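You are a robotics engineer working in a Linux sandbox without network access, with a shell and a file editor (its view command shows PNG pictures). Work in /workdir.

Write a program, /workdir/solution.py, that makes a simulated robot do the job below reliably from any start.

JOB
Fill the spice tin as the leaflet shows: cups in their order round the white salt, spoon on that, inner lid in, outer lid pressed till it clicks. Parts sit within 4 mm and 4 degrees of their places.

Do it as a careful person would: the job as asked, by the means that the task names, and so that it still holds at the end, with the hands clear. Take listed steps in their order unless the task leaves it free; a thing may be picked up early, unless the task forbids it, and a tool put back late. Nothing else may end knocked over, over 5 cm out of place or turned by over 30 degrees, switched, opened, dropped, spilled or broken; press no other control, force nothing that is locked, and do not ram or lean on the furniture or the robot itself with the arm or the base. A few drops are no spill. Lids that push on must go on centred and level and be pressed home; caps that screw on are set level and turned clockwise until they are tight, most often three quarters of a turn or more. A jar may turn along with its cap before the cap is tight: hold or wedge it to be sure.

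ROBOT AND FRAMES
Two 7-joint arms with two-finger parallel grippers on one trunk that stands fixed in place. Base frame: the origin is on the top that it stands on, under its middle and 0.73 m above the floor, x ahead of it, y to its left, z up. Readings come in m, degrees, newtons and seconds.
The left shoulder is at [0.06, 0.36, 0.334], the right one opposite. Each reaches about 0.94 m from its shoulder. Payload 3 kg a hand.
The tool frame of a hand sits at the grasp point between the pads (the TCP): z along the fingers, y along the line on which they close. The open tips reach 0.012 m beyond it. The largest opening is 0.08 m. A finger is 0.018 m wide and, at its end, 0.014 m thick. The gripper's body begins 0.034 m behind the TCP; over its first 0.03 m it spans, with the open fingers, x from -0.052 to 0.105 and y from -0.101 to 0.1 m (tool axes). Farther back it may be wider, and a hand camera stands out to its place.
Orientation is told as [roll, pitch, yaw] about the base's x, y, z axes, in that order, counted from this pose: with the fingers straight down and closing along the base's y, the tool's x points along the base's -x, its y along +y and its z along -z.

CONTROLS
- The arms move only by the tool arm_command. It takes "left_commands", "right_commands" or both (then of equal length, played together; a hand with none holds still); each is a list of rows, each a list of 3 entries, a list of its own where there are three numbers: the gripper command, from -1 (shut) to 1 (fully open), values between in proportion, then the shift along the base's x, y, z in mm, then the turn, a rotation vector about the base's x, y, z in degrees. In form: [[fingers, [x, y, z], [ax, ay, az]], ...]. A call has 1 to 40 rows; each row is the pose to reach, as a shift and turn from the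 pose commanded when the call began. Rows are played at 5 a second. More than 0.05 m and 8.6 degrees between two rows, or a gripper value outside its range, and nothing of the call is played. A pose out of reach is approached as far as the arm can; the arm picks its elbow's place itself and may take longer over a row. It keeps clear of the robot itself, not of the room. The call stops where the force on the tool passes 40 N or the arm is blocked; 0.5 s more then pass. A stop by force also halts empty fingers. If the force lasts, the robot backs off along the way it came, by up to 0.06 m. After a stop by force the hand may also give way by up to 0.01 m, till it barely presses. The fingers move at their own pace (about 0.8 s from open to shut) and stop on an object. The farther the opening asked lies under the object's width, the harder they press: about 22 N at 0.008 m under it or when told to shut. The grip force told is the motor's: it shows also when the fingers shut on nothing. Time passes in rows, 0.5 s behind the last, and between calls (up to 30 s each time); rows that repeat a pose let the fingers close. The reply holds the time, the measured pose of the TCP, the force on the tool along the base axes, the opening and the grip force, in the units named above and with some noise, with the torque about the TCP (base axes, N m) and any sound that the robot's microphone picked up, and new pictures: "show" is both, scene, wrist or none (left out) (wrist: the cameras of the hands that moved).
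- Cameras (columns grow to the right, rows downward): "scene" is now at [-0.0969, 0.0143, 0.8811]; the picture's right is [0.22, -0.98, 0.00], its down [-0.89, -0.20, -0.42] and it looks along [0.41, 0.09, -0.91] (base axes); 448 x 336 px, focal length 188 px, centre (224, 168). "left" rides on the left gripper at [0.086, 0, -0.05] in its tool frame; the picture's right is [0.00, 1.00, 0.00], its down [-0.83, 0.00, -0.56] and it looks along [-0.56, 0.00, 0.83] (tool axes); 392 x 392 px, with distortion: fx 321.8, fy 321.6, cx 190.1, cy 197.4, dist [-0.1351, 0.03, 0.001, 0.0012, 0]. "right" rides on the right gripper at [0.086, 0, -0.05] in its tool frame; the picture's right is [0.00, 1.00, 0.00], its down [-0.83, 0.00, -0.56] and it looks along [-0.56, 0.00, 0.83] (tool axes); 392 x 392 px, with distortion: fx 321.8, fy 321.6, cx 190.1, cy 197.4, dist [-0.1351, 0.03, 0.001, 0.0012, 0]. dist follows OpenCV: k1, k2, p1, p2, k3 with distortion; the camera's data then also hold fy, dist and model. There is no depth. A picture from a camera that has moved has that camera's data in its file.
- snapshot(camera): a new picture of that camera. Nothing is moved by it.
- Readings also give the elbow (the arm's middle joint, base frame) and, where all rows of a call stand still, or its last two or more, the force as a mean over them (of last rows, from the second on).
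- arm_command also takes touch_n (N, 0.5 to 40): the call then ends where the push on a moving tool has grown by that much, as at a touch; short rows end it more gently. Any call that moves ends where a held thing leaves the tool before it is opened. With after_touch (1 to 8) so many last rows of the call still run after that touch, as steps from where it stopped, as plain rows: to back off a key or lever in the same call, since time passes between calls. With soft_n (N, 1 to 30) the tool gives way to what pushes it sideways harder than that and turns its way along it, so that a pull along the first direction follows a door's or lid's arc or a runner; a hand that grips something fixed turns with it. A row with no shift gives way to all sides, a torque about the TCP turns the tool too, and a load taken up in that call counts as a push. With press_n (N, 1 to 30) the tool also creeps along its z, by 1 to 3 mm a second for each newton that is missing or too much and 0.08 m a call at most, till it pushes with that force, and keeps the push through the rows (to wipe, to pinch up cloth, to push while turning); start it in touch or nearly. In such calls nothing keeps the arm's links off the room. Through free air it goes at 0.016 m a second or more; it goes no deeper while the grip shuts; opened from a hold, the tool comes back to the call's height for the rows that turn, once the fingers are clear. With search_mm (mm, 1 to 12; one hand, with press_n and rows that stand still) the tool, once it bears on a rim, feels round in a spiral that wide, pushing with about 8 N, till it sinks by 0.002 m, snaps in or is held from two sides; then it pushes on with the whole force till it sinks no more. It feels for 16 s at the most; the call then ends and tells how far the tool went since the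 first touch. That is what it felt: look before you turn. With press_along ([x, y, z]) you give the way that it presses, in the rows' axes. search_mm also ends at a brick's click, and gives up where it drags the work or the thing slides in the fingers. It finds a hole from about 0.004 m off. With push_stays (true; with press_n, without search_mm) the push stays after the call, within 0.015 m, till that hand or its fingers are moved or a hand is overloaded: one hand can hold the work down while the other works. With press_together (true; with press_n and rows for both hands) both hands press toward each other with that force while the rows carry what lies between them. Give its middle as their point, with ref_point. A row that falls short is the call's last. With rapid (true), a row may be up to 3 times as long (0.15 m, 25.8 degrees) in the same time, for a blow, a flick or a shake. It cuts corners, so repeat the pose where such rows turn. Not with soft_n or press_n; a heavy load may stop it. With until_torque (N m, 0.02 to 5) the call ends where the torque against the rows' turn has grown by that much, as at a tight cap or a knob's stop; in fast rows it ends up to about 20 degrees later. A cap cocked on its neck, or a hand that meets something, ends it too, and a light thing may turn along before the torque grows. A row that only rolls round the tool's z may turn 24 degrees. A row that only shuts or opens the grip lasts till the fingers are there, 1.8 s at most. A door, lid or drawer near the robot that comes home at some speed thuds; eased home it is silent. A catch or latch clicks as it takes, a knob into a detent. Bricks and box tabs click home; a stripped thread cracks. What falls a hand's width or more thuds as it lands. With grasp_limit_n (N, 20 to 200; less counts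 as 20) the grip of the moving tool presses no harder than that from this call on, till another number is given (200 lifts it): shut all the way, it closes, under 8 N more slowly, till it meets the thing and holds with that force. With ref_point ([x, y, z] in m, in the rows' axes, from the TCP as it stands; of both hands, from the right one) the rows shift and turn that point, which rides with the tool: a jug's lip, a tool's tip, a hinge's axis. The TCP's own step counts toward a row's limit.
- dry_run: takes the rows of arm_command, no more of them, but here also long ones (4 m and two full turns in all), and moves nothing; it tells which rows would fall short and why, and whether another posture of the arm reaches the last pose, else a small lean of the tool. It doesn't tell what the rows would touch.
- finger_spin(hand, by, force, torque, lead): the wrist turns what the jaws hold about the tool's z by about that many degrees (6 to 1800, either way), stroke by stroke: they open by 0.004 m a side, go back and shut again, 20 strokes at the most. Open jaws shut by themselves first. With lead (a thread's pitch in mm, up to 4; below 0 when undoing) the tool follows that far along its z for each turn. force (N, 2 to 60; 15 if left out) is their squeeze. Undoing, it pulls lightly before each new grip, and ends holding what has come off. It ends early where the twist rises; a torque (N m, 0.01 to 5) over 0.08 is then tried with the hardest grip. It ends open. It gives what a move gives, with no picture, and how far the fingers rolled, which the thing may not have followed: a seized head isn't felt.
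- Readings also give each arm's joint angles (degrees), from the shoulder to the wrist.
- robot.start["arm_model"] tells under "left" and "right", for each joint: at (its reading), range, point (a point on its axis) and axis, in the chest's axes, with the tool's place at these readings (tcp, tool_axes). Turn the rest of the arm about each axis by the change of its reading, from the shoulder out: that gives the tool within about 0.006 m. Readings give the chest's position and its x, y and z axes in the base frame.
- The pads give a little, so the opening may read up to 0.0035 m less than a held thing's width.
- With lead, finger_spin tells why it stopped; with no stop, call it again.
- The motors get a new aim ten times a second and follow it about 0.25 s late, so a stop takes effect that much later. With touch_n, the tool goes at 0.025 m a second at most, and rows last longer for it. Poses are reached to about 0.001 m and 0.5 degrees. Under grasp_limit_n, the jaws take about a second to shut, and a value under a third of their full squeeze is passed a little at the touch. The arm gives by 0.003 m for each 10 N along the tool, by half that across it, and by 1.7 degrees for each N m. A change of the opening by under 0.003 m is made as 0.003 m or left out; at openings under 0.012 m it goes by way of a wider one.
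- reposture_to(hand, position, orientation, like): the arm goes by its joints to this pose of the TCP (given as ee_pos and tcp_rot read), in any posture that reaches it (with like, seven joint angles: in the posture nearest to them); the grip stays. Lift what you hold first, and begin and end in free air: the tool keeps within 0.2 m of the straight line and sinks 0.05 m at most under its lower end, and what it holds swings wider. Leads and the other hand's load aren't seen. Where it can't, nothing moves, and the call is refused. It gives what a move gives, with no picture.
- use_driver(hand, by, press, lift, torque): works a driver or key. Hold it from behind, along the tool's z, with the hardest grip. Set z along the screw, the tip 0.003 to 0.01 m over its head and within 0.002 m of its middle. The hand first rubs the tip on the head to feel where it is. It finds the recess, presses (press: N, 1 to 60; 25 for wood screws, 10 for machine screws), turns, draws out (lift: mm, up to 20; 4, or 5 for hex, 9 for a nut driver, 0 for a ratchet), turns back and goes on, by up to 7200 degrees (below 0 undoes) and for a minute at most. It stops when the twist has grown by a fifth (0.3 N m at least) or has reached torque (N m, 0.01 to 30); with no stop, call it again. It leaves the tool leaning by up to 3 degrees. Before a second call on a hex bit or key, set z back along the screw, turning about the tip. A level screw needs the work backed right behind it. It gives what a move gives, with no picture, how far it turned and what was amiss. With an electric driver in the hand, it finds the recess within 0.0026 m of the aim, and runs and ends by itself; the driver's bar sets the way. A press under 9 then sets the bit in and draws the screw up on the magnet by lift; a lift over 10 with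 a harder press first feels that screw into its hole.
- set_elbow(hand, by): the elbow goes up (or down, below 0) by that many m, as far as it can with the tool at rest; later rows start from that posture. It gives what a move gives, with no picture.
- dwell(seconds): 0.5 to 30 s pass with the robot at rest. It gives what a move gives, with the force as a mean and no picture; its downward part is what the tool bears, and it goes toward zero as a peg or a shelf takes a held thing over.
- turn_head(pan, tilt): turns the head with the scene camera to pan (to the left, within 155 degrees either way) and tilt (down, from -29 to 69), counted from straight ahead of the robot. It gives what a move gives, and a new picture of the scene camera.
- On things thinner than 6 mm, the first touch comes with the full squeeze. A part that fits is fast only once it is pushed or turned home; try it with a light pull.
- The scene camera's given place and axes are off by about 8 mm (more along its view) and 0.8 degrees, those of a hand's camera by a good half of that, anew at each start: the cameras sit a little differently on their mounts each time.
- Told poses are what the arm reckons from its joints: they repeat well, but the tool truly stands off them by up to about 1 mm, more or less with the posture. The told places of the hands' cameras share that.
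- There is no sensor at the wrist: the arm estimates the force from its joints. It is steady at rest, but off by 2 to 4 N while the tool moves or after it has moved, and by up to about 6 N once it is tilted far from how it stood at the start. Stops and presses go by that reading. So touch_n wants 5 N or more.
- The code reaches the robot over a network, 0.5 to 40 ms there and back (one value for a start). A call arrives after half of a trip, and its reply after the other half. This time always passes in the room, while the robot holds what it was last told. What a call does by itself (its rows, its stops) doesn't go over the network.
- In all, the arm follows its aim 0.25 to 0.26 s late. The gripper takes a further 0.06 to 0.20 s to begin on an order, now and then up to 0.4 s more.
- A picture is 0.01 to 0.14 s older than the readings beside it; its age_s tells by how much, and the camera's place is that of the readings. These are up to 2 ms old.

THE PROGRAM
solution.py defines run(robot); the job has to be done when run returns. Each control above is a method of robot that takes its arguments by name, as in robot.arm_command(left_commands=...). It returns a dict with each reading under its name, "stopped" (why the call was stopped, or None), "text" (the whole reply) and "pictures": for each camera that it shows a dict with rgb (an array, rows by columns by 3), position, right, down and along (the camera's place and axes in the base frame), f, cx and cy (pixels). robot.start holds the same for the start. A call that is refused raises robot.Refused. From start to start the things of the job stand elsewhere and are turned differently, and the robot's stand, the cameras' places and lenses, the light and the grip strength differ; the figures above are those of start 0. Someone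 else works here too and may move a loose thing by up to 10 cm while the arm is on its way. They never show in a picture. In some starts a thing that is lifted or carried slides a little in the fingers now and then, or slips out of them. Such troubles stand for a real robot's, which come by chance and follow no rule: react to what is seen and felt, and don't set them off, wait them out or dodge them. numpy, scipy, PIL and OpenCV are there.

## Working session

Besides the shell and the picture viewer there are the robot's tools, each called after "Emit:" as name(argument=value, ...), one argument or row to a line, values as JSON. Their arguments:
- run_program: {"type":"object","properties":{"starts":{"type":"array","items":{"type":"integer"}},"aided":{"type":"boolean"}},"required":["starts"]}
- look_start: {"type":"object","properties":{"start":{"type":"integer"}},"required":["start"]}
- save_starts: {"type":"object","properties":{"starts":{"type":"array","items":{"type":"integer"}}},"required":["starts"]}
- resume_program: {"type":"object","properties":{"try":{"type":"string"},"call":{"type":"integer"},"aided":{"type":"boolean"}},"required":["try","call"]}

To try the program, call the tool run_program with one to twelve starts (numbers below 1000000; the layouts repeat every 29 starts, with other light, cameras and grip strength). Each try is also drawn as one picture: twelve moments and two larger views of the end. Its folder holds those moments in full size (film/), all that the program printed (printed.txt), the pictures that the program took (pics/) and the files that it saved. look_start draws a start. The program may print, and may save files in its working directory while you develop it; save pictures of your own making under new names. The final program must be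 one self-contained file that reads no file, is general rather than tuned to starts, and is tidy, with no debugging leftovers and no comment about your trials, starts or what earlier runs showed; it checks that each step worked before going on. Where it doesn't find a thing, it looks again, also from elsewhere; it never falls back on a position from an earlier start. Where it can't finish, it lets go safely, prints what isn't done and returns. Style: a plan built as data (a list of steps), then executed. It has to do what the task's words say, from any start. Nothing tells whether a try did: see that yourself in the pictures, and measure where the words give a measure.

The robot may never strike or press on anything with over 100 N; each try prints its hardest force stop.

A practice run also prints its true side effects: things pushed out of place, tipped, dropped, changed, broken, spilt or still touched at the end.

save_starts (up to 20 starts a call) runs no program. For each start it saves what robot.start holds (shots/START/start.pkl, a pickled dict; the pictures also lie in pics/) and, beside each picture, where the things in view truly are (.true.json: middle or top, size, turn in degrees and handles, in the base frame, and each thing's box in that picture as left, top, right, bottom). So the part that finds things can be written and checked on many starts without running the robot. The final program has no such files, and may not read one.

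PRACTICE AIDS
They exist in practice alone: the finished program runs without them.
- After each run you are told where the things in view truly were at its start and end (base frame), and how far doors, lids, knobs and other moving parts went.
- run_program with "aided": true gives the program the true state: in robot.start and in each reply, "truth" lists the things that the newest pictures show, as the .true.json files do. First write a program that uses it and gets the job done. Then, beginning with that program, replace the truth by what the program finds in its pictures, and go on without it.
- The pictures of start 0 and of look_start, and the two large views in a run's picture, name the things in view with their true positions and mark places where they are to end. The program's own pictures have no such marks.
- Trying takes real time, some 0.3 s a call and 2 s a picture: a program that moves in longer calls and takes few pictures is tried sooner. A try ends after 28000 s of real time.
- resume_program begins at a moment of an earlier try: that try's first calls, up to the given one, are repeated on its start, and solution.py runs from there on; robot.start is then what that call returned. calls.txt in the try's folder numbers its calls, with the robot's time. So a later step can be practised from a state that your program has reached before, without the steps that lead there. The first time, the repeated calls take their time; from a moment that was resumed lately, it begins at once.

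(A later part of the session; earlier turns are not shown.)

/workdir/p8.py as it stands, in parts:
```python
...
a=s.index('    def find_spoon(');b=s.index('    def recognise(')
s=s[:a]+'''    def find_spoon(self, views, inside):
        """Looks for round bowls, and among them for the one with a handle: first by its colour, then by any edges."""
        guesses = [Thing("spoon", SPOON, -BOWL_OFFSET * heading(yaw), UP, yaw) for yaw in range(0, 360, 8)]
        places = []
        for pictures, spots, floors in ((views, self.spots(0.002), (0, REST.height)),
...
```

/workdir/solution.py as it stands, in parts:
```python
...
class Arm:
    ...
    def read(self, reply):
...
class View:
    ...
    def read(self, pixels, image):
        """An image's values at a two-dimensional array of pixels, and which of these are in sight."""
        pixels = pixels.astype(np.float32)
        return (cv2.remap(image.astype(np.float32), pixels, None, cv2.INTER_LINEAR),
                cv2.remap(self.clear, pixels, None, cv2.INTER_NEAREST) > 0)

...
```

Emit:
run_program(
  starts=[164,165,166,167,168,169,170,171,172,173,174,175],
)

```text
start 164: the program ran to its end; ended at 628 s after 392 calls; force stops 0; side effects: none; picture: runs/069_start164/film.png
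truly, at the start (base frame, m): spice tin middle [0.44, -0.009, 0.047], turned 91.0 degrees; salt cup middle [0.427, 0.316, 0.031], turned -91.0 degrees; turmeric cup middle [0.183, 0.11, 0.031], turned 69.0 degrees; nigella cup middle [0.323, 0.323, 0.031], turned 159.0 degrees; chilli cup middle [0.411, 0.146, 0.031], turned -164.0 degrees; fennel cup middle [0.192, 0.23, 0.031], turned -161.0 degrees; rock salt cup middle [0.214, -0.016, 0.031], turned 161.0 degrees; cumin cup middle [0.503, 0.338, 0.031], turned -95.0 degrees; inner lid middle [0.434, -0.196, 0.023], turned -91.0 degrees; glass-topped lid middle [0.256, -0.287, 0.031], turned -91.0 degrees; spice tin leaflet middle [0.646, -0.02, 0.133], turned -90.0 degrees; teal styling board middle [0.344, -0.003, 0.006], turned -91.0 degrees; red towel middle [0.271, 0.478, 0.025], its own corners [[0.364, 0.406, 0.001], [0.257, 0.498, 0.001], [0.221, 0.412, 0.001], [0.352, 0.522, 0.001]], 21% lying open
truly, at the end (base frame, m): spice tin middle [0.441, -0.009, 0.047], turned 91.0 degrees; salt cup middle [0.442, -0.01, 0.035], turned -128.0 degrees; turmeric cup middle [0.498, -0.008, 0.035], turned 132.0 degrees; nigella cup middle [0.469, -0.058, 0.035], turned 106.0 degrees; chilli cup middle [0.413, -0.058, 0.035], turned 123.0 degrees; fennel cup middle [0.385, -0.006, 0.035], turned -165.0 degrees; rock salt cup middle [0.413, 0.04, 0.035], turned 168.0 degrees; cumin cup middle [0.469, 0.04, 0.035], turned 147.0 degrees; spice spoon middle [0.442, -0.008, 0.041], turned -90.0 degrees; inner lid middle [0.442, -0.009, 0.065], turned -79.0 degrees; glass-topped lid middle [0.441, -0.009, 0.091], turned -68.0 degrees; red towel middle [0.271, 0.478, 0.025], its own corners [[0.364, 0.406, 0.001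], [0.257, 0.498, 0.001], [0.221, 0.412, 0.001], [0.352, 0.522, 0.001]], 21% lying open; spoon rest middle [0.247, 0.323, 0.016], turned -91.0 degrees
The tin is filled and closed.

start 165: the program ran to its end; ended at 669 s after 411 calls; force stops 0; side effects: none; picture: runs/069_start165/film.png
truly, at the start (base frame, m): spice tin middle [0.408, -0.097, 0.047], turned -2.0 degrees; salt cup middle [0.149, 0.172, 0.028], turned -79.0 degrees; turmeric cup middle [0.145, 0.018, 0.027], turned 150.0 degrees; nigella cup middle [0.432, 0.284, 0.027], turned -66.0 degrees; chilli cup middle [0.352, 0.099, 0.031], turned 54.0 degrees; fennel cup middle [0.425, 0.193, 0.031], turned -103.0 degrees; rock salt cup middle [0.509, 0.188, 0.031], turned 146.0 degrees; cumin cup middle [0.204, -0.071, 0.031], turned -41.0 degrees; spice spoon middle [0.25, 0.208, 0.025], turned -91.0 degrees; inner lid middle [0.438, -0.311, 0.023], turned -91.0 degrees; glass-topped lid middle [0.26, -0.402, 0.031], turned -91.0 degrees; spice tin leaflet middle [0.646, -0.12, 0.133], turned -90.0 degrees; teal styling board middle [0.347, -0.118, 0.006], turned -91.0 degrees; red towel middle [0.271, 0.378, 0.025], its own corners [[0.364, 0.306, 0.001], [0.257, 0.398, 0.001], [0.221, 0.312, 0.001], [0.351, 0.423, 0.001]], 21% lying open
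truly, at the end (base frame, m): spice tin middle [0.409, -0.097, 0.047], turned -2.0 degrees; salt cup middle [0.409, -0.098, 0.035], turned -176.0 degrees; turmeric cup middle [0.466, -0.095, 0.035], turned -164.0 degrees; nigella cup middle [0.438, -0.145, 0.035], turned -88.0 degrees; chilli cup middle [0.381, -0.145, 0.035], turned -27.0 degrees; fennel cup middle [0.353, -0.096, 0.035], turned -79.0 degrees; rock salt cup middle [0.381, -0.047, 0.035], turned 107.0 degrees; cumin cup middle [0.437, -0.048, 0.035], turned -105.0 degrees; spice spoon middle [0.409, -0.096, 0.041], turned -89.0 degrees; inner lid middle [0.409, -0.097, 0.065], turned -83.0 degrees; glass-topped lid middle [0.409, -0.097, 0.091], turned -41.0 degrees; red towel middle [0.271, 0.378, 0.025], its own corners [[0.364, 0.306, 0.001], [0.257, 0.398, 0.001], [0.221, 0.312, 0.001], [0.351, 0.423, 0.001]], 21% lying open
The tin is filled and closed.

start 166: the program ran to its end; ended at 765 s after 481 calls; force stops 0; side effects: none; picture: runs/069_start166/film.png
truly, at the start (base frame, m): spice tin middle [0.346, 0.03, 0.047], turned -90.0 degrees; salt cup middle [0.188, 0.344, 0.031], turned -78.0 degrees; turmeric cup middle [0.501, 0.282, 0.031], turned -98.0 degrees; nigella cup middle [0.299, 0.183, 0.031], turned 136.0 degrees; chilli cup middle [0.409, 0.188, 0.031], turned 166.0 degrees; fennel cup middle [0.147, 0.166, 0.027], turned 120.0 degrees; rock salt cup middle [0.431, 0.265, 0.031], turned -90.0 degrees; cumin cup middle [0.312, 0.373, 0.031], turned -147.0 degrees; inner lid middle [0.443, -0.162, 0.023], turned -90.0 degrees; glass-topped lid middle [0.203, -0.216, 0.031], turned -88.0 degrees; red towel middle [0.271, 0.528, 0.025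], its own corners [[0.364, 0.456, 0.001], [0.257, 0.548, 0.001], [0.221, 0.462, 0.001], [0.352, 0.572, 0.001]], 21% lying open; spice tin leaflet middle [0.646, 0.03, 0.133], turned -90.0 degrees
truly, at the end (base frame, m): spice tin middle [0.347, 0.03, 0.047], turned -90.0 degrees; salt cup middle [0.347, 0.03, 0.035], turned -120.0 degrees; turmeric cup middle [0.405, 0.03, 0.035], turned -88.0 degrees; nigella cup middle [0.376, -0.018, 0.035], turned 112.0 degrees; chilli cup middle [0.32, -0.019, 0.035], turned 118.0 degrees; fennel cup middle [0.291, 0.029, 0.035], turned 16.0 degrees; rock salt cup middle [0.32, 0.079, 0.035], turned -135.0 degrees; cumin cup middle [0.378, 0.078, 0.035], turned 85.0 degrees; spice spoon middle [0.347, 0.032, 0.041], turned -90.0 degrees; inner lid middle [0.348, 0.03, 0.065], turned -85.0 degrees; glass-topped lid middle [0.347, 0.03, 0.091], turned -79.0 degrees; red towel middle [0.271, 0.528, 0.025], its own corners [[0.364, 0.456, 0.001], [0.257, 0.548, 0.001], [0.221, 0.462, 0.001], [0.352, 0.572, 0.001]], 21% lying open
Trouble: the right arm did not get through: stopped in row 3 (right hand): the held thing left the tool; the commanded pose is now the measured one
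The tin is filled and closed.

start 167: the program ran to its end; ended at 946 s after 579 calls; force stops 0; side effects: none; picture: runs/069_start167/film.png
truly, at the start (base frame, m): spice tin middle [0.346, 0.08, 0.047], turned -90.0 degrees; salt cup middle [0.389, 0.452, 0.031], turned -171.0 degrees; turmeric cup middle [0.15, 0.041, 0.028], turned -154.0 degrees; nigella cup middle [0.149, 0.177, 0.028], turned -19.0 degrees; chilli cup middle [0.406, 0.227, 0.031], turned 176.0 degrees; rock salt cup middle [0.313, 0.335, 0.031], turned -13.0 degrees; cumin cup middle [0.205, 0.309, 0.031], turned -168.0 degrees; inner lid middle [0.443, -0.112, 0.023], turned -90.0 degrees; glass-topped lid middle [0.234, -0.19, 0.031], turned 175.0 degrees; red towel middle [0.271, 0.578, 0.025], its own corners [[0.364, 0.506, 0.001], [0.257, 0.598, 0.001], [0.221, 0.512, 0.001], [0.352, 0.622, 0.001]], 21% lying open
truly, at the end (base frame, m): spice tin middle [0.347, 0.08, 0.047], turned -90.0 degrees; salt cup middle [0.347, 0.079, 0.035], turned 126.0 degrees; turmeric cup middle [0.405, 0.081, 0.035], turned -173.0 degrees; nigella cup middle [0.376, 0.033, 0.035], turned -70.0 degrees; chilli cup middle [0.319, 0.032, 0.035], turned 135.0 degrees; fennel cup middle [0.292, 0.08, 0.035], turned -139.0 degrees; rock salt cup middle [0.321, 0.129, 0.035], turned -69.0 degrees; cumin cup middle [0.376, 0.13, 0.035], turned 91.0 degrees; spice spoon middle [0.347, 0.079, 0.041], turned -90.0 degrees; inner lid middle [0.348, 0.081, 0.065], turned -77.0 degrees; glass-topped lid middle [0.347, 0.08, 0.091], turned -157.0 degrees; red towel middle [0.271, 0.578, 0.025], its own corners [[0.364, 0.506, 0.001], [0.257, 0.598, 0.001], [0.221, 0.512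, 0.001], [0.352, 0.622, 0.001]], 21% lying open
Trouble: the turmeric is not where it was
Trouble: the left arm did not get through: stopped in row 3 (left hand): the held thing left the tool; the commanded pose is now the measured one
Trouble: the left arm did not get through: stopped in row 4 (left hand): the held thing left the tool; the commanded pose is now the measured one
The tin is filled and closed.

start 168: the program ran to its end; ended at 667 s after 409 calls; force stops 0; side effects: none; picture: runs/069_start168/film.png
truly, at the start (base frame, m): spice tin middle [0.332, 0.003, 0.047], turned 4.0 degrees; salt cup middle [0.511, 0.27, 0.031], turned 118.0 degrees; turmeric cup middle [0.187, 0.147, 0.031], turned 24.0 degrees; nigella cup middle [0.17, 0.286, 0.031], turned 18.0 degrees; chilli cup middle [0.389, 0.144, 0.031], turned 86.0 degrees; fennel cup middle [0.165, 0.0, 0.031], turned -22.0 degrees; rock salt cup middle [0.379, 0.337, 0.031], turned -120.0 degrees; cumin cup middle [0.335, 0.246, 0.031], turned -61.0 degrees; inner lid middle [0.443, -0.212, 0.023], turned -90.0 degrees; glass-topped lid middle [0.235, -0.225, 0.031], turned -84.0 degrees; spice tin leaflet middle [0.646, -0.02, 0.133], turned -90.0 degrees; red towel middle [0.271, 0.478, 0.025], its own corners [[0.364, 0.406, 0.001], [0.257, 0.498, 0.001], [0.221, 0.412, 0.001], [0.352, 0.522, 0.001]], 21% lying open
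truly, at the end (base frame, m): spice tin middle [0.333, 0.003, 0.047], turned 4.0 degrees; salt cup middle [0.334, 0.003, 0.035], turned 77.0 degrees; turmeric cup middle [0.39, 0.004, 0.035], turned 39.0 degrees; nigella cup middle [0.362, -0.046, 0.035], turned 130.0 degrees; chilli cup middle [0.304, -0.045, 0.035], turned 44.0 degrees; fennel cup middle [0.278, 0.004, 0.035], turned 7.0 degrees; rock salt cup middle [0.305, 0.053, 0.035], turned -176.0 degrees; cumin cup middle [0.361, 0.053, 0.035], turned -159.0 degrees; spice spoon middle [0.333, 0.006, 0.041], turned -91.0 degrees; inner lid middle [0.334, 0.003, 0.065], turned -86.0 degrees; glass-topped lid middle [0.333, 0.003, 0.091], turned -63.0 degrees; red towel middle [0.271, 0.478, 0.025], its own corners [[0.364, 0.406, 0.001], [0.257, 0.498, 0.001], [0.221, 0.412, 0.001], [0.352, 0.522, 0.001]], 21% lying open
Trouble: the nigella is not where it was
The tin is filled and closed.

start 169: the program ran to its end; ended at 600 s after 370 calls; force stops 0; side effects: none; picture: runs/069_start169/film.png
truly, at the start (base frame, m): spice tin middle [0.346, -0.12, 0.047], turned -90.0 degrees; salt cup middle [0.418, 0.223, 0.031], turned 66.0 degrees; turmeric cup middle [0.174, 0.005, 0.031], turned -10.0 degrees; nigella cup middle [0.341, 0.2, 0.031], turned -90.0 degrees; chilli cup middle [0.473, 0.036, 0.031], turned 132.0 degrees; fennel cup middle [0.21, 0.117, 0.031], turned -1.0 degrees; rock salt cup middle [0.453, 0.121, 0.031], turned -22.0 degrees; cumin cup middle [0.168, 0.188, 0.031], turned -8.0 degrees; spice spoon middle [0.251, 0.205, 0.025], turned -90.0 degrees; inner lid middle [0.439, -0.331, 0.023], turned 92.0 degrees; glass-topped lid middle [0.229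, -0.496, 0.028], turned 9.0 degrees; spice tin leaflet middle [0.646, -0.12, 0.133], turned -90.0 degrees; teal styling board middle [0.351, -0.12, 0.006], turned -90.0 degrees
truly, at the end (base frame, m): spice tin middle [0.346, -0.12, 0.047], turned -90.0 degrees; salt cup middle [0.347, -0.121, 0.035], turned 29.0 degrees; turmeric cup middle [0.404, -0.12, 0.035], turned 63.0 degrees; nigella cup middle [0.375, -0.169, 0.035], turned -122.0 degrees; chilli cup middle [0.319, -0.169, 0.035], turned 20.0 degrees; fennel cup middle [0.29, -0.12, 0.035], turned 58.0 degrees; rock salt cup middle [0.318, -0.073, 0.035], turned -49.0 degrees; cumin cup middle [0.374, -0.072, 0.035], turned -70.0 degrees; spice spoon middle [0.347, -0.119, 0.041], turned -90.0 degrees; inner lid middle [0.347, -0.121, 0.065], turned 127.0 degrees; glass-topped lid middle [0.346, -0.12, 0.091], turned 55.0 degrees; red towel middle [0.271, 0.378, 0.025], its own corners [[0.364, 0.306, 0.001], [0.257, 0.398, 0.001], [0.221, 0.312, 0.001], [0.352, 0.422, 0.001]], 21% lying open
The tin is filled and closed.

start 170: the program ran to its end; ended at 688 s after 429 calls; force stops 0; side effects: none; picture: runs/069_start170/film.png
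truly, at the start (base frame, m): spice tin middle [0.346, 0.08, 0.047], turned -90.0 degrees; salt cup middle [0.339, 0.326, 0.031], turned 15.0 degrees; turmeric cup middle [0.205, 0.109, 0.031], turned 18.0 degrees; nigella cup middle [0.513, 0.367, 0.031], turned 143.0 degrees; chilli cup middle [0.441, 0.23, 0.031], turned -90.0 degrees; fennel cup middle [0.239, 0.278, 0.031], turned -143.0 degrees; rock salt cup middle [0.431, 0.315, 0.031], turned -90.0 degrees; inner lid middle [0.443, -0.112, 0.023], turned -90.0 degrees; glass-topped lid middle [0.205, -0.193, 0.031], turned -79.0 degrees; spice tin leaflet middle [0.646, 0.08, 0.133], turned -90.0 degrees; red towel middle [0.271, 0.578, 0.025], its own corners [[0.364, 0.506, 0.001], [0.257, 0.598, 0.001], [0.221, 0.512, 0.001], [0.351, 0.623, 0.001]], 21% lying open
truly, at the end (base frame, m): spice tin middle [0.346, 0.08, 0.047], turned -90.0 degrees; salt cup middle [0.348, 0.079, 0.035], turned -64.0 degrees; turmeric cup middle [0.404, 0.081, 0.035], turned 49.0 degrees; nigella cup middle [0.375, 0.031, 0.035], turned 82.0 degrees; chilli cup middle [0.318, 0.031, 0.035], turned -131.0 degrees; fennel cup middle [0.29, 0.081, 0.035], turned -75.0 degrees; rock salt cup middle [0.32, 0.129, 0.035], turned -144.0 degrees; cumin cup middle [0.374, 0.128, 0.035], turned 167.0 degrees; spice spoon middle [0.347, 0.082, 0.041], turned -90.0 degrees; inner lid middle [0.347, 0.08, 0.065], turned -78.0 degrees; glass-topped lid middle [0.346, 0.08, 0.091], turned -48.0 degrees; red towel middle [0.271, 0.578, 0.025], its own corners [[0.364, 0.506, 0.001], [0.257, 0.598, 0.001], [0.221, 0.512, 0.001], [0.351, 0.623, 0.001]], 21% lying open
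Trouble: the left arm did not get through: stopped in row 4 (left hand): the held thing left the tool; the commanded pose is now the measured one
The tin is filled and closed.

start 171: the program ran to its end; ended at 625 s after 380 calls; force stops 0; side effects: none; picture: runs/069_start171/film.png
truly, at the start (base frame, m): spice tin middle [0.34, -0.003, 0.047], turned -89.0 degrees; salt cup middle [0.423, 0.352, 0.031], turned 99.0 degrees; turmeric cup middle [0.504, 0.297, 0.031], turned 133.0 degrees; nigella cup middle [0.172, 0.241, 0.031], turned 22.0 degrees; chilli cup middle [0.477, 0.083, 0.031], turned 160.0 degrees; fennel cup middle [0.201, 0.016, 0.031], turned 134.0 degrees; rock salt cup middle [0.423, 0.232, 0.031], turned -89.0 degrees; cumin cup middle [0.333, 0.232, 0.031], turned -89.0 degrees; spice spoon middle [0.242, 0.321, 0.025], turned -89.0 degrees; inner lid middle [0.439, -0.194, 0.023], turned -89.0 degrees; glass-topped lid middle [0.222, -0.313, 0.031], turned -9.0 degrees; spice tin leaflet middle [0.65, 0.024, 0.133], turned -90.0 degrees; red towel middle [0.271, 0.478, 0.025], its own corners [[0.364, 0.406, 0.001], [0.257, 0.498, 0.001], [0.221, 0.412, 0.001], [0.352, 0.522, 0.001]], 21% lying open; teal styling board middle [0.345, -0.003, 0.006], turned -89.0 degrees
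truly, at the end (base frame, m): spice tin middle [0.341, -0.003, 0.047], turned -90.0 degrees; salt cup middle [0.342, -0.003, 0.035], turned 46.0 degrees; turmeric cup middle [0.399, -0.003, 0.035], turned 141.0 degrees; nigella cup middle [0.37, -0.052, 0.035], turned 24.0 degrees; chilli cup middle [0.314, -0.052, 0.035], turned 49.0 degrees; fennel cup middle [0.286, -0.003, 0.035], turned 171.0 degrees; rock salt cup middle [0.314, 0.045, 0.035], turned -131.0 degrees; cumin cup middle [0.369, 0.045, 0.035], turned 175.0 degrees; spice spoon middle [0.341, -0.002, 0.041], turned -90.0 degrees; inner lid middle [0.343, -0.004, 0.065], turned -86.0 degrees; glass-topped lid middle [0.341, -0.003, 0.091], turned 27.0 degrees; red towel middle [0.271, 0.478, 0.025], its own corners [[0.364, 0.406, 0.001], [0.257, 0.498, 0.001], [0.221, 0.412, 0.001], [0.352, 0.522, 0.001]], 21% lying open; spoon rest middle [0.242, 0.321, 0.016], turned -89.0 degrees
The tin is filled and closed.

start 172: the program ran to its end; ended at 793 s after 488 calls; force stops 0; side effects: none; picture: runs/069_start172/film.png
truly, at the start (base frame, m): spice tin middle [0.346, -0.02, 0.047], turned -90.0 degrees; salt cup middle [0.168, 0.153, 0.031], turned -141.0 degrees; turmeric cup middle [0.172, 0.248, 0.031], turned 109.0 degrees; nigella cup middle [0.518, 0.259, 0.031], turned 117.0 degrees; chilli cup middle [0.482, 0.039, 0.031], turned -166.0 degrees; fennel cup middle [0.174, -0.082, 0.031], turned -117.0 degrees; rock salt cup middle [0.424, 0.247, 0.031], turned 11.0 degrees; cumin cup middle [0.424, 0.351, 0.031], turned -150.0 degrees; inner lid middle [0.443, -0.212, 0.023], turned -90.0 degrees; glass-topped lid middle [0.225, -0.248, 0.031], turned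 -6.0 degrees; spice tin leaflet middle [0.649, -0.037, 0.133], turned -90.0 degrees; teal styling board middle [0.351, -0.02, 0.006], turned -90.0 degrees; red towel middle [0.271, 0.478, 0.025], its own corners [[0.364, 0.406, 0.001], [0.257, 0.498, 0.001], [0.221, 0.412, 0.001], [0.352, 0.522, 0.001]], 21% lying open
truly, at the end (base frame, m): spice tin middle [0.347, -0.02, 0.047], turned -90.0 degrees; salt cup middle [0.347, -0.021, 0.035], turned 177.0 degrees; turmeric cup middle [0.403, -0.019, 0.035], turned -91.0 degrees; nigella cup middle [0.375, -0.068, 0.035], turned 69.0 degrees; chilli cup middle [0.319, -0.068, 0.035], turned 81.0 degrees; fennel cup middle [0.291, -0.019, 0.035], turned -102.0 degrees; rock salt cup middle [0.319, 0.03, 0.035], turned -31.0 degrees; cumin cup middle [0.374, 0.03, 0.035], turned 93.0 degrees; spice spoon middle [0.347, -0.018, 0.041], turned -89.0 degrees; inner lid middle [0.347, -0.02, 0.065], turned -87.0 degrees; glass-topped lid middle [0.347, -0.02, 0.091], turned 10.0 degrees; red towel middle [0.271, 0.478, 0.025], its own corners [[0.364, 0.406, 0.001], [0.257, 0.498, 0.001], [0.221, 0.412, 0.001], [0.352, 0.522, 0.001]], 21% lying open
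Trouble: the salt is not where it was
Trouble: the salt is not where it was
The tin is filled and closed.

start 173: the program ran to its end; ended at 717 s after 445 calls; force stops 0; side effects: none; picture: runs/069_start173/film.png
truly, at the start (base frame, m): spice tin middle [0.346, -0.02, 0.047], turned -90.0 degrees; salt cup middle [0.481, 0.32, 0.031], turned 153.0 degrees; turmeric cup middle [0.174, -0.026, 0.031], turned -65.0 degrees; nigella cup middle [0.348, 0.322, 0.031], turned -131.0 degrees; chilli cup middle [0.483, 0.063, 0.031], turned -68.0 degrees; fennel cup middle [0.151, 0.173, 0.028], turned -28.0 degrees; rock salt cup middle [0.426, 0.232, 0.031], turned -62.0 degrees; cumin cup middle [0.179, 0.291, 0.031], turned -92.0 degrees; spice spoon middle [0.251, 0.305, 0.025], turned -90.0 degrees; inner lid middle [0.443, -0.212, 0.023], turned -90.0 degrees; glass-topped lid middle [0.228, -0.331, 0.031], turned 177.0 degrees; spice tin leaflet middle [0.646, -0.02, 0.133], turned -90.0 degrees; red towel middle [0.271, 0.478, 0.025], its own corners [[0.364, 0.406, 0.001], [0.257, 0.498, 0.001], [0.221, 0.412, 0.001], [0.351, 0.523, 0.001]], 21% lying open; teal styling board middle [0.351, -0.02, 0.006], turned -90.0 degrees
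truly, at the end (base frame, m): spice tin middle [0.347, -0.02, 0.047], turned -90.0 degrees; salt cup middle [0.348, -0.021, 0.035], turned 108.0 degrees; turmeric cup middle [0.404, -0.02, 0.035], turned -37.0 degrees; nigella cup middle [0.376, -0.07, 0.035], turned 177.0 degrees; chilli cup middle [0.317, -0.068, 0.035], turned 177.0 degrees; fennel cup middle [0.292, -0.02, 0.035], turned 14.0 degrees; rock salt cup middle [0.319, 0.028, 0.035], turned -102.0 degrees; cumin cup middle [0.376, 0.029, 0.035], turned 147.0 degrees; spice spoon middle [0.347, -0.019, 0.041], turned -89.0 degrees; inner lid middle [0.348, -0.02, 0.065], turned -84.0 degrees; glass-topped lid middle [0.347, -0.02, 0.091], turned -142.0 degrees; red towel middle [0.271, 0.478, 0.025], its own corners [[0.364, 0.406, 0.001], [0.257, 0.498, 0.001], [0.221, 0.412, 0.001], [0.351, 0.523, 0.001]], 21% lying open
Trouble: the inner lid is not where it was
The tin is filled and closed.

start 174: the program ran to its end; ended at 692 s after 446 calls; force stops 0; side effects: none; picture: runs/069_start174/film.png
truly, at the start (base frame, m): spice tin middle [0.346, 0.08, 0.047], turned -90.0 degrees; salt cup middle [0.501, 0.394, 0.031], turned 127.0 degrees; turmeric cup middle [0.198, 0.274, 0.031], turned -130.0 degrees; nigella cup middle [0.332, 0.425, 0.031], turned 52.0 degrees; chilli cup middle [0.49, 0.167, 0.031], turned -26.0 degrees; rock salt cup middle [0.191, 0.068, 0.031], turned 35.0 degrees; cumin cup middle [0.341, 0.315, 0.031], turned -90.0 degrees; inner lid middle [0.443, -0.112, 0.023], turned -90.0 degrees; glass-topped lid middle [0.207, -0.162, 0.031], turned -149.0 degrees; red towel middle [0.271, 0.578, 0.025], its own corners [[0.364, 0.506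, 0.001], [0.257, 0.598, 0.001], [0.221, 0.512, 0.001], [0.352, 0.622, 0.001]], 21% lying open
truly, at the end (base frame, m): spice tin middle [0.346, 0.08, 0.047], turned -90.0 degrees; salt cup middle [0.348, 0.08, 0.035], turned 78.0 degrees; turmeric cup middle [0.404, 0.081, 0.035], turned -143.0 degrees; nigella cup middle [0.375, 0.032, 0.035], turned -22.0 degrees; chilli cup middle [0.318, 0.032, 0.035], turned -137.0 degrees; fennel cup middle [0.29, 0.081, 0.035], turned 50.0 degrees; rock salt cup middle [0.319, 0.13, 0.035], turned -4.0 degrees; cumin cup middle [0.374, 0.129, 0.035], turned 159.0 degrees; spice spoon middle [0.347, 0.083, 0.041], turned -90.0 degrees; inner lid middle [0.347, 0.081, 0.065], turned -83.0 degrees; glass-topped lid middle [0.346, 0.08, 0.091], turned -119.0 degrees; red towel middle [0.271, 0.578, 0.025], its own corners [[0.364, 0.506, 0.001], [0.257, 0.598, 0.001], [0.221, 0.512, 0.001], [0.352, 0.622, 0.001]], 21% lying open
The tin is filled and closed.

start 175: the program ran to its end; ended at 605 s after 370 calls; force stops 0; side effects: none; picture: runs/069_start175/film.png
truly, at the start (base frame, m): spice tin middle [0.346, -0.12, 0.047], turned -90.0 degrees; salt cup middle [0.176, 0.04, 0.031], turned -25.0 degrees; turmeric cup middle [0.146, -0.057, 0.027], turned -114.0 degrees; nigella cup middle [0.513, 0.203, 0.031], turned 75.0 degrees; chilli cup middle [0.332, 0.021, 0.031], turned 78.0 degrees; fennel cup middle [0.251, 0.115, 0.031], turned -90.0 degrees; rock salt cup middle [0.351, 0.129, 0.031], turned 165.0 degrees; cumin cup middle [0.166, 0.166, 0.031], turned -37.0 degrees; spice spoon middle [0.251, 0.205, 0.025], turned -90.0 degrees; inner lid middle [0.443, -0.312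, 0.023], turned -90.0 degrees; glass-topped lid middle [0.266, -0.405, 0.031], turned -90.0 degrees; spice tin leaflet middle [0.648, -0.122, 0.133], turned -90.0 degrees; teal styling board middle [0.351, -0.12, 0.006], turned -90.0 degrees
truly, at the end (base frame, m): spice tin middle [0.347, -0.119, 0.047], turned -90.0 degrees; salt cup middle [0.346, -0.12, 0.035], turned -15.0 degrees; turmeric cup middle [0.403, -0.12, 0.035], turned -66.0 degrees; nigella cup middle [0.376, -0.168, 0.035], turned 32.0 degrees; chilli cup middle [0.318, -0.169, 0.035], turned 23.0 degrees; fennel cup middle [0.291, -0.118, 0.035], turned -38.0 degrees; rock salt cup middle [0.319, -0.071, 0.035], turned 145.0 degrees; cumin cup middle [0.375, -0.071, 0.035], turned -95.0 degrees; spice spoon middle [0.346, -0.118, 0.041], turned -91.0 degrees; inner lid middle [0.348, -0.118, 0.065], turned -57.0 degrees; glass-topped lid middle [0.347, -0.119, 0.091], turned -38.0 degrees; red towel middle [0.271, 0.378, 0.025], its own corners [[0.364, 0.306, 0.001], [0.257, 0.398, 0.001], [0.221, 0.312, 0.001], [0.351, 0.423, 0.001]], 21% lying open
The tin is filled and closed.
```

```bash
cd /workdir; cat > ver2.py <<'EOF'
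import numpy as np
B={"salt":None,"turmeric":0,"nigella":-60,"chilli":-120,"fennel":180,"rock salt":120,"cumin":60}
rows={
164:[(.441,-.009),(.442,-.01),(.498,-.008),(.469,-.058),(.413,-.058),(.385,-.006),(.413,.04),(.469,.04),(.442,-.008),(.442,-.009),(.441,-.009)],
165:[(.409,-.097),(.409,-.098),(.466,-.095),(.438,-.145),(.381,-.145),(.353,-.096),(.381,-.047),(.437,-.048),(.409,-.096),(.409,-.097),(.409,-.097)],
166:[(.347,.03),(.347,.03),(.405,.03),(.376,-.018),(.32,-.019),(.291,.029),(.32,.079),(.378,.078),(.347,.032),(.348,.03),(.347,.03)],
167:[(.347,.08),(.347,.079),(.405,.081),(.376,.033),(.319,.032),(.292,.08),(.321,.129),(.376,.13),(.347,.079),(.348,.081),(.347,.08)],
168:[(.333,.003),(.334,.003),(.39,.004),(.362,-.046),(.304,-.045),(.278,.004),(.305,.053),(.361,.053),(.333,.006),(.334,.003),(.333,.003)],
169:[(.346,-.12),(.347,-.121),(.404,-.12),(.375,-.169),(.319,-.169),(.29,-.12),(.318,-.073),(.374,-.072),(.347,-.119),(.347,-.121),(.346,-.12)],
170:[(.346,.08),(.348,.079),(.404,.081),(.375,.031),(.318,.031),(.29,.081),(.32,.129),(.374,.128),(.347,.082),(.347,.08),(.346,.08)],
171:[(.341,-.003),(.342,-.003),(.399,-.003),(.37,-.052),(.314,-.052),(.286,-.003),(.314,.045),(.369,.045),(.341,-.002),(.343,-.004),(.341,-.003)],
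172:[(.347,-.02),(.347,-.021),(.403,-.019),(.375,-.068),(.319,-.068),(.291,-.019),(.319,.03),(.374,.03),(.347,-.018),(.347,-.02),(.347,-.02)],
173:[(.347,-.02),(.348,-.021),(.404,-.02),(.376,-.07),(.317,-.068),(.292,-.02),(.319,.028),(.376,.029),(.347,-.019),(.348,-.02),(.347,-.02)],
174:[(.346,.08),(.348,.08),(.404,.081),(.375,.032),(.318,.032),(.29,.081),(.319,.13),(.374,.129),(.347,.083),(.347,.081),(.346,.08)],
175:[(.347,-.119),(.346,-.12),(.403,-.12),(.376,-.168),(.318,-.169),(.291,-.118),(.319,-.071),(.375,-.071),(.346,-.118),(.348,-.118),(.347,-.119)]}
for s,r in rows.items():
    r=np.array(r);t=r[0]
    want=[t if b is None else t+.0565*np.array([np.cos(np.radians(b)),np.sin(np.radians(b))]) for b in B.values()]+[t,t,t]
    print(s,np.round(1000*np.linalg.norm(r[1:]-want,axis=1),1))
EOF
python3 ver2.py; grep -c "held thing left" runs/06[89]_*/printed.txt | grep -v ":0"; for d in runs/06[89]_*; do cmp $d/solution.py solution.py; done; echo checked
python3 - <<'EOF'
import ast,re
s=open('/workdir/solution.py').read();t=ast.parse(s)
names=[n.name for n in ast.walk(t) if isinstance(n,(ast.FunctionDef,ast.ClassDef))]
for n in t.body:
    if isinstance(n,ast.Assign): names+=[x.id for g in n.targets for x in ast.walk(g) if isinstance(x,ast.Name)]
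    if isinstance(n,(ast.Import,ast.ImportFrom)): names+=[a.asname or a.name for a in n.names]
print('unused:',[n for n in names if len(re.findall(r'\b'+n+r'\b',s))<2])
EOF
```

```text
164 [1.4 1.1 0.3 0.3 3.  0.3 0.3 1.4 1.  0. ]
165 [1.  2.1 1.2 1.  1.1 1.1 0.3 1.  0.  0. ]
166 [0.  1.5 1.2 1.3 1.1 1.3 2.9 2.  1.  0. ]
167 [1.  1.8 2.1 1.  1.5 2.3 1.3 1.  1.4 0. ]
168 [1.  1.1 0.8 1.2 1.8 1.1 1.1 3.  1.  0. ]
169 [1.4 1.5 0.8 1.3 0.5 1.9 1.  1.4 1.4 0. ]
170 [2.2 1.8 0.8 0.3 1.1 2.3 1.  2.2 1.  0. ]
171 [1.  1.5 0.8 1.3 1.5 1.6 1.  1.  2.2 0. ]
172 [1.  1.1 1.  1.  1.1 1.1 1.6 2.  0.  0. ]
173 [1.4 0.5 1.3 2.  1.5 1.  0.8 1.  1.  0. ]
174 [2.  1.8 1.2 1.  1.1 1.6 0.3 3.2 1.4 0. ]
175 [1.4 1.1 0.8 1.3 1.1 1.  1.  1.4 1.4 0. ]
runs/068_start154/printed.txt:1
runs/068_start158/printed.txt:2
runs/068_start162/printed.txt:3
runs/069_start166/printed.txt:1
runs/069_start167/printed.txt:2
runs/069_start170/printed.txt:1
checked
unused: ['run']
```

View /workdir/runs/069_start167/film.png

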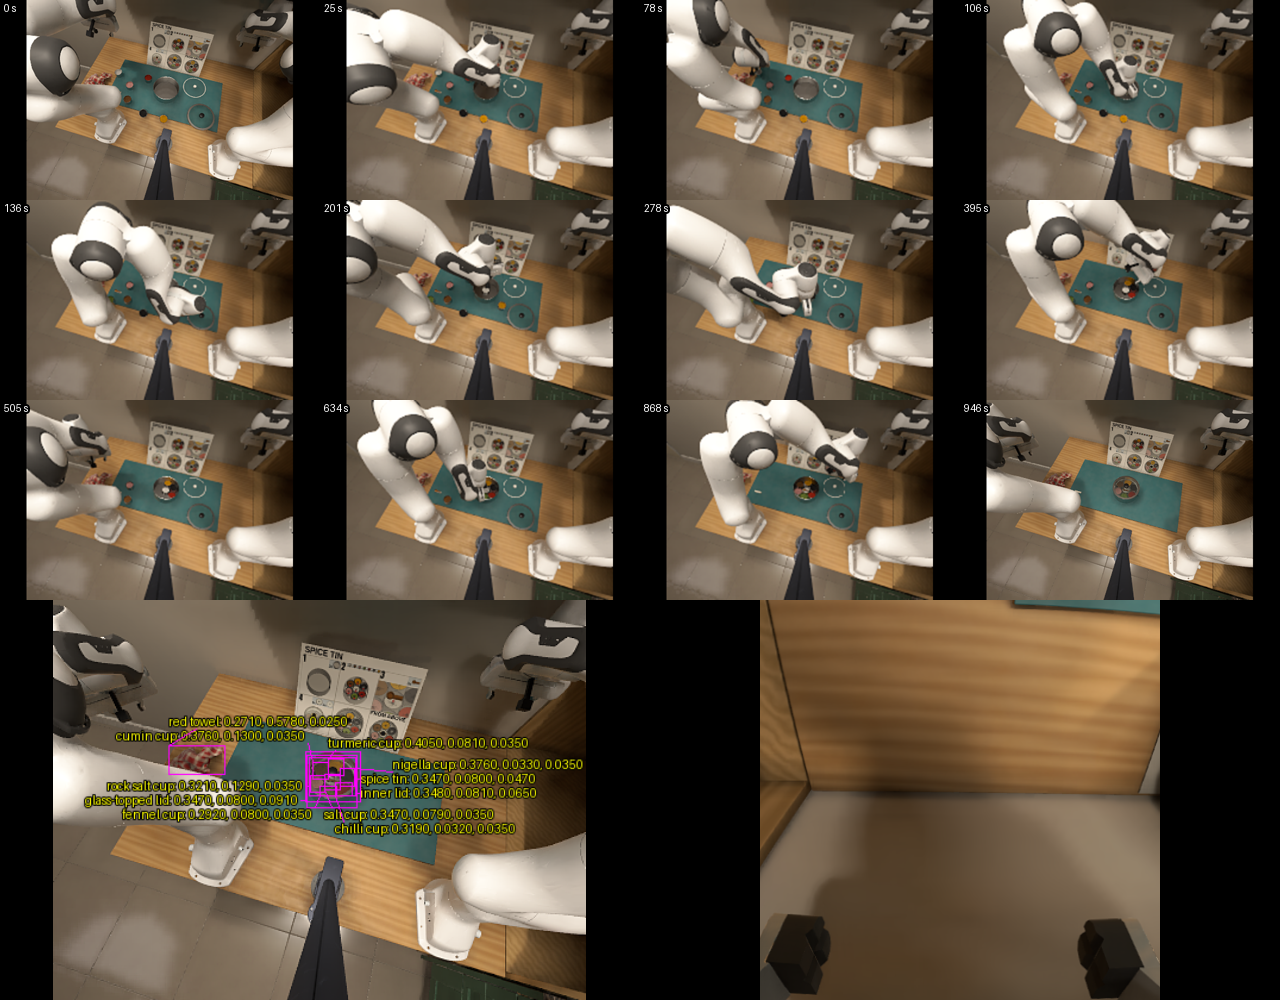

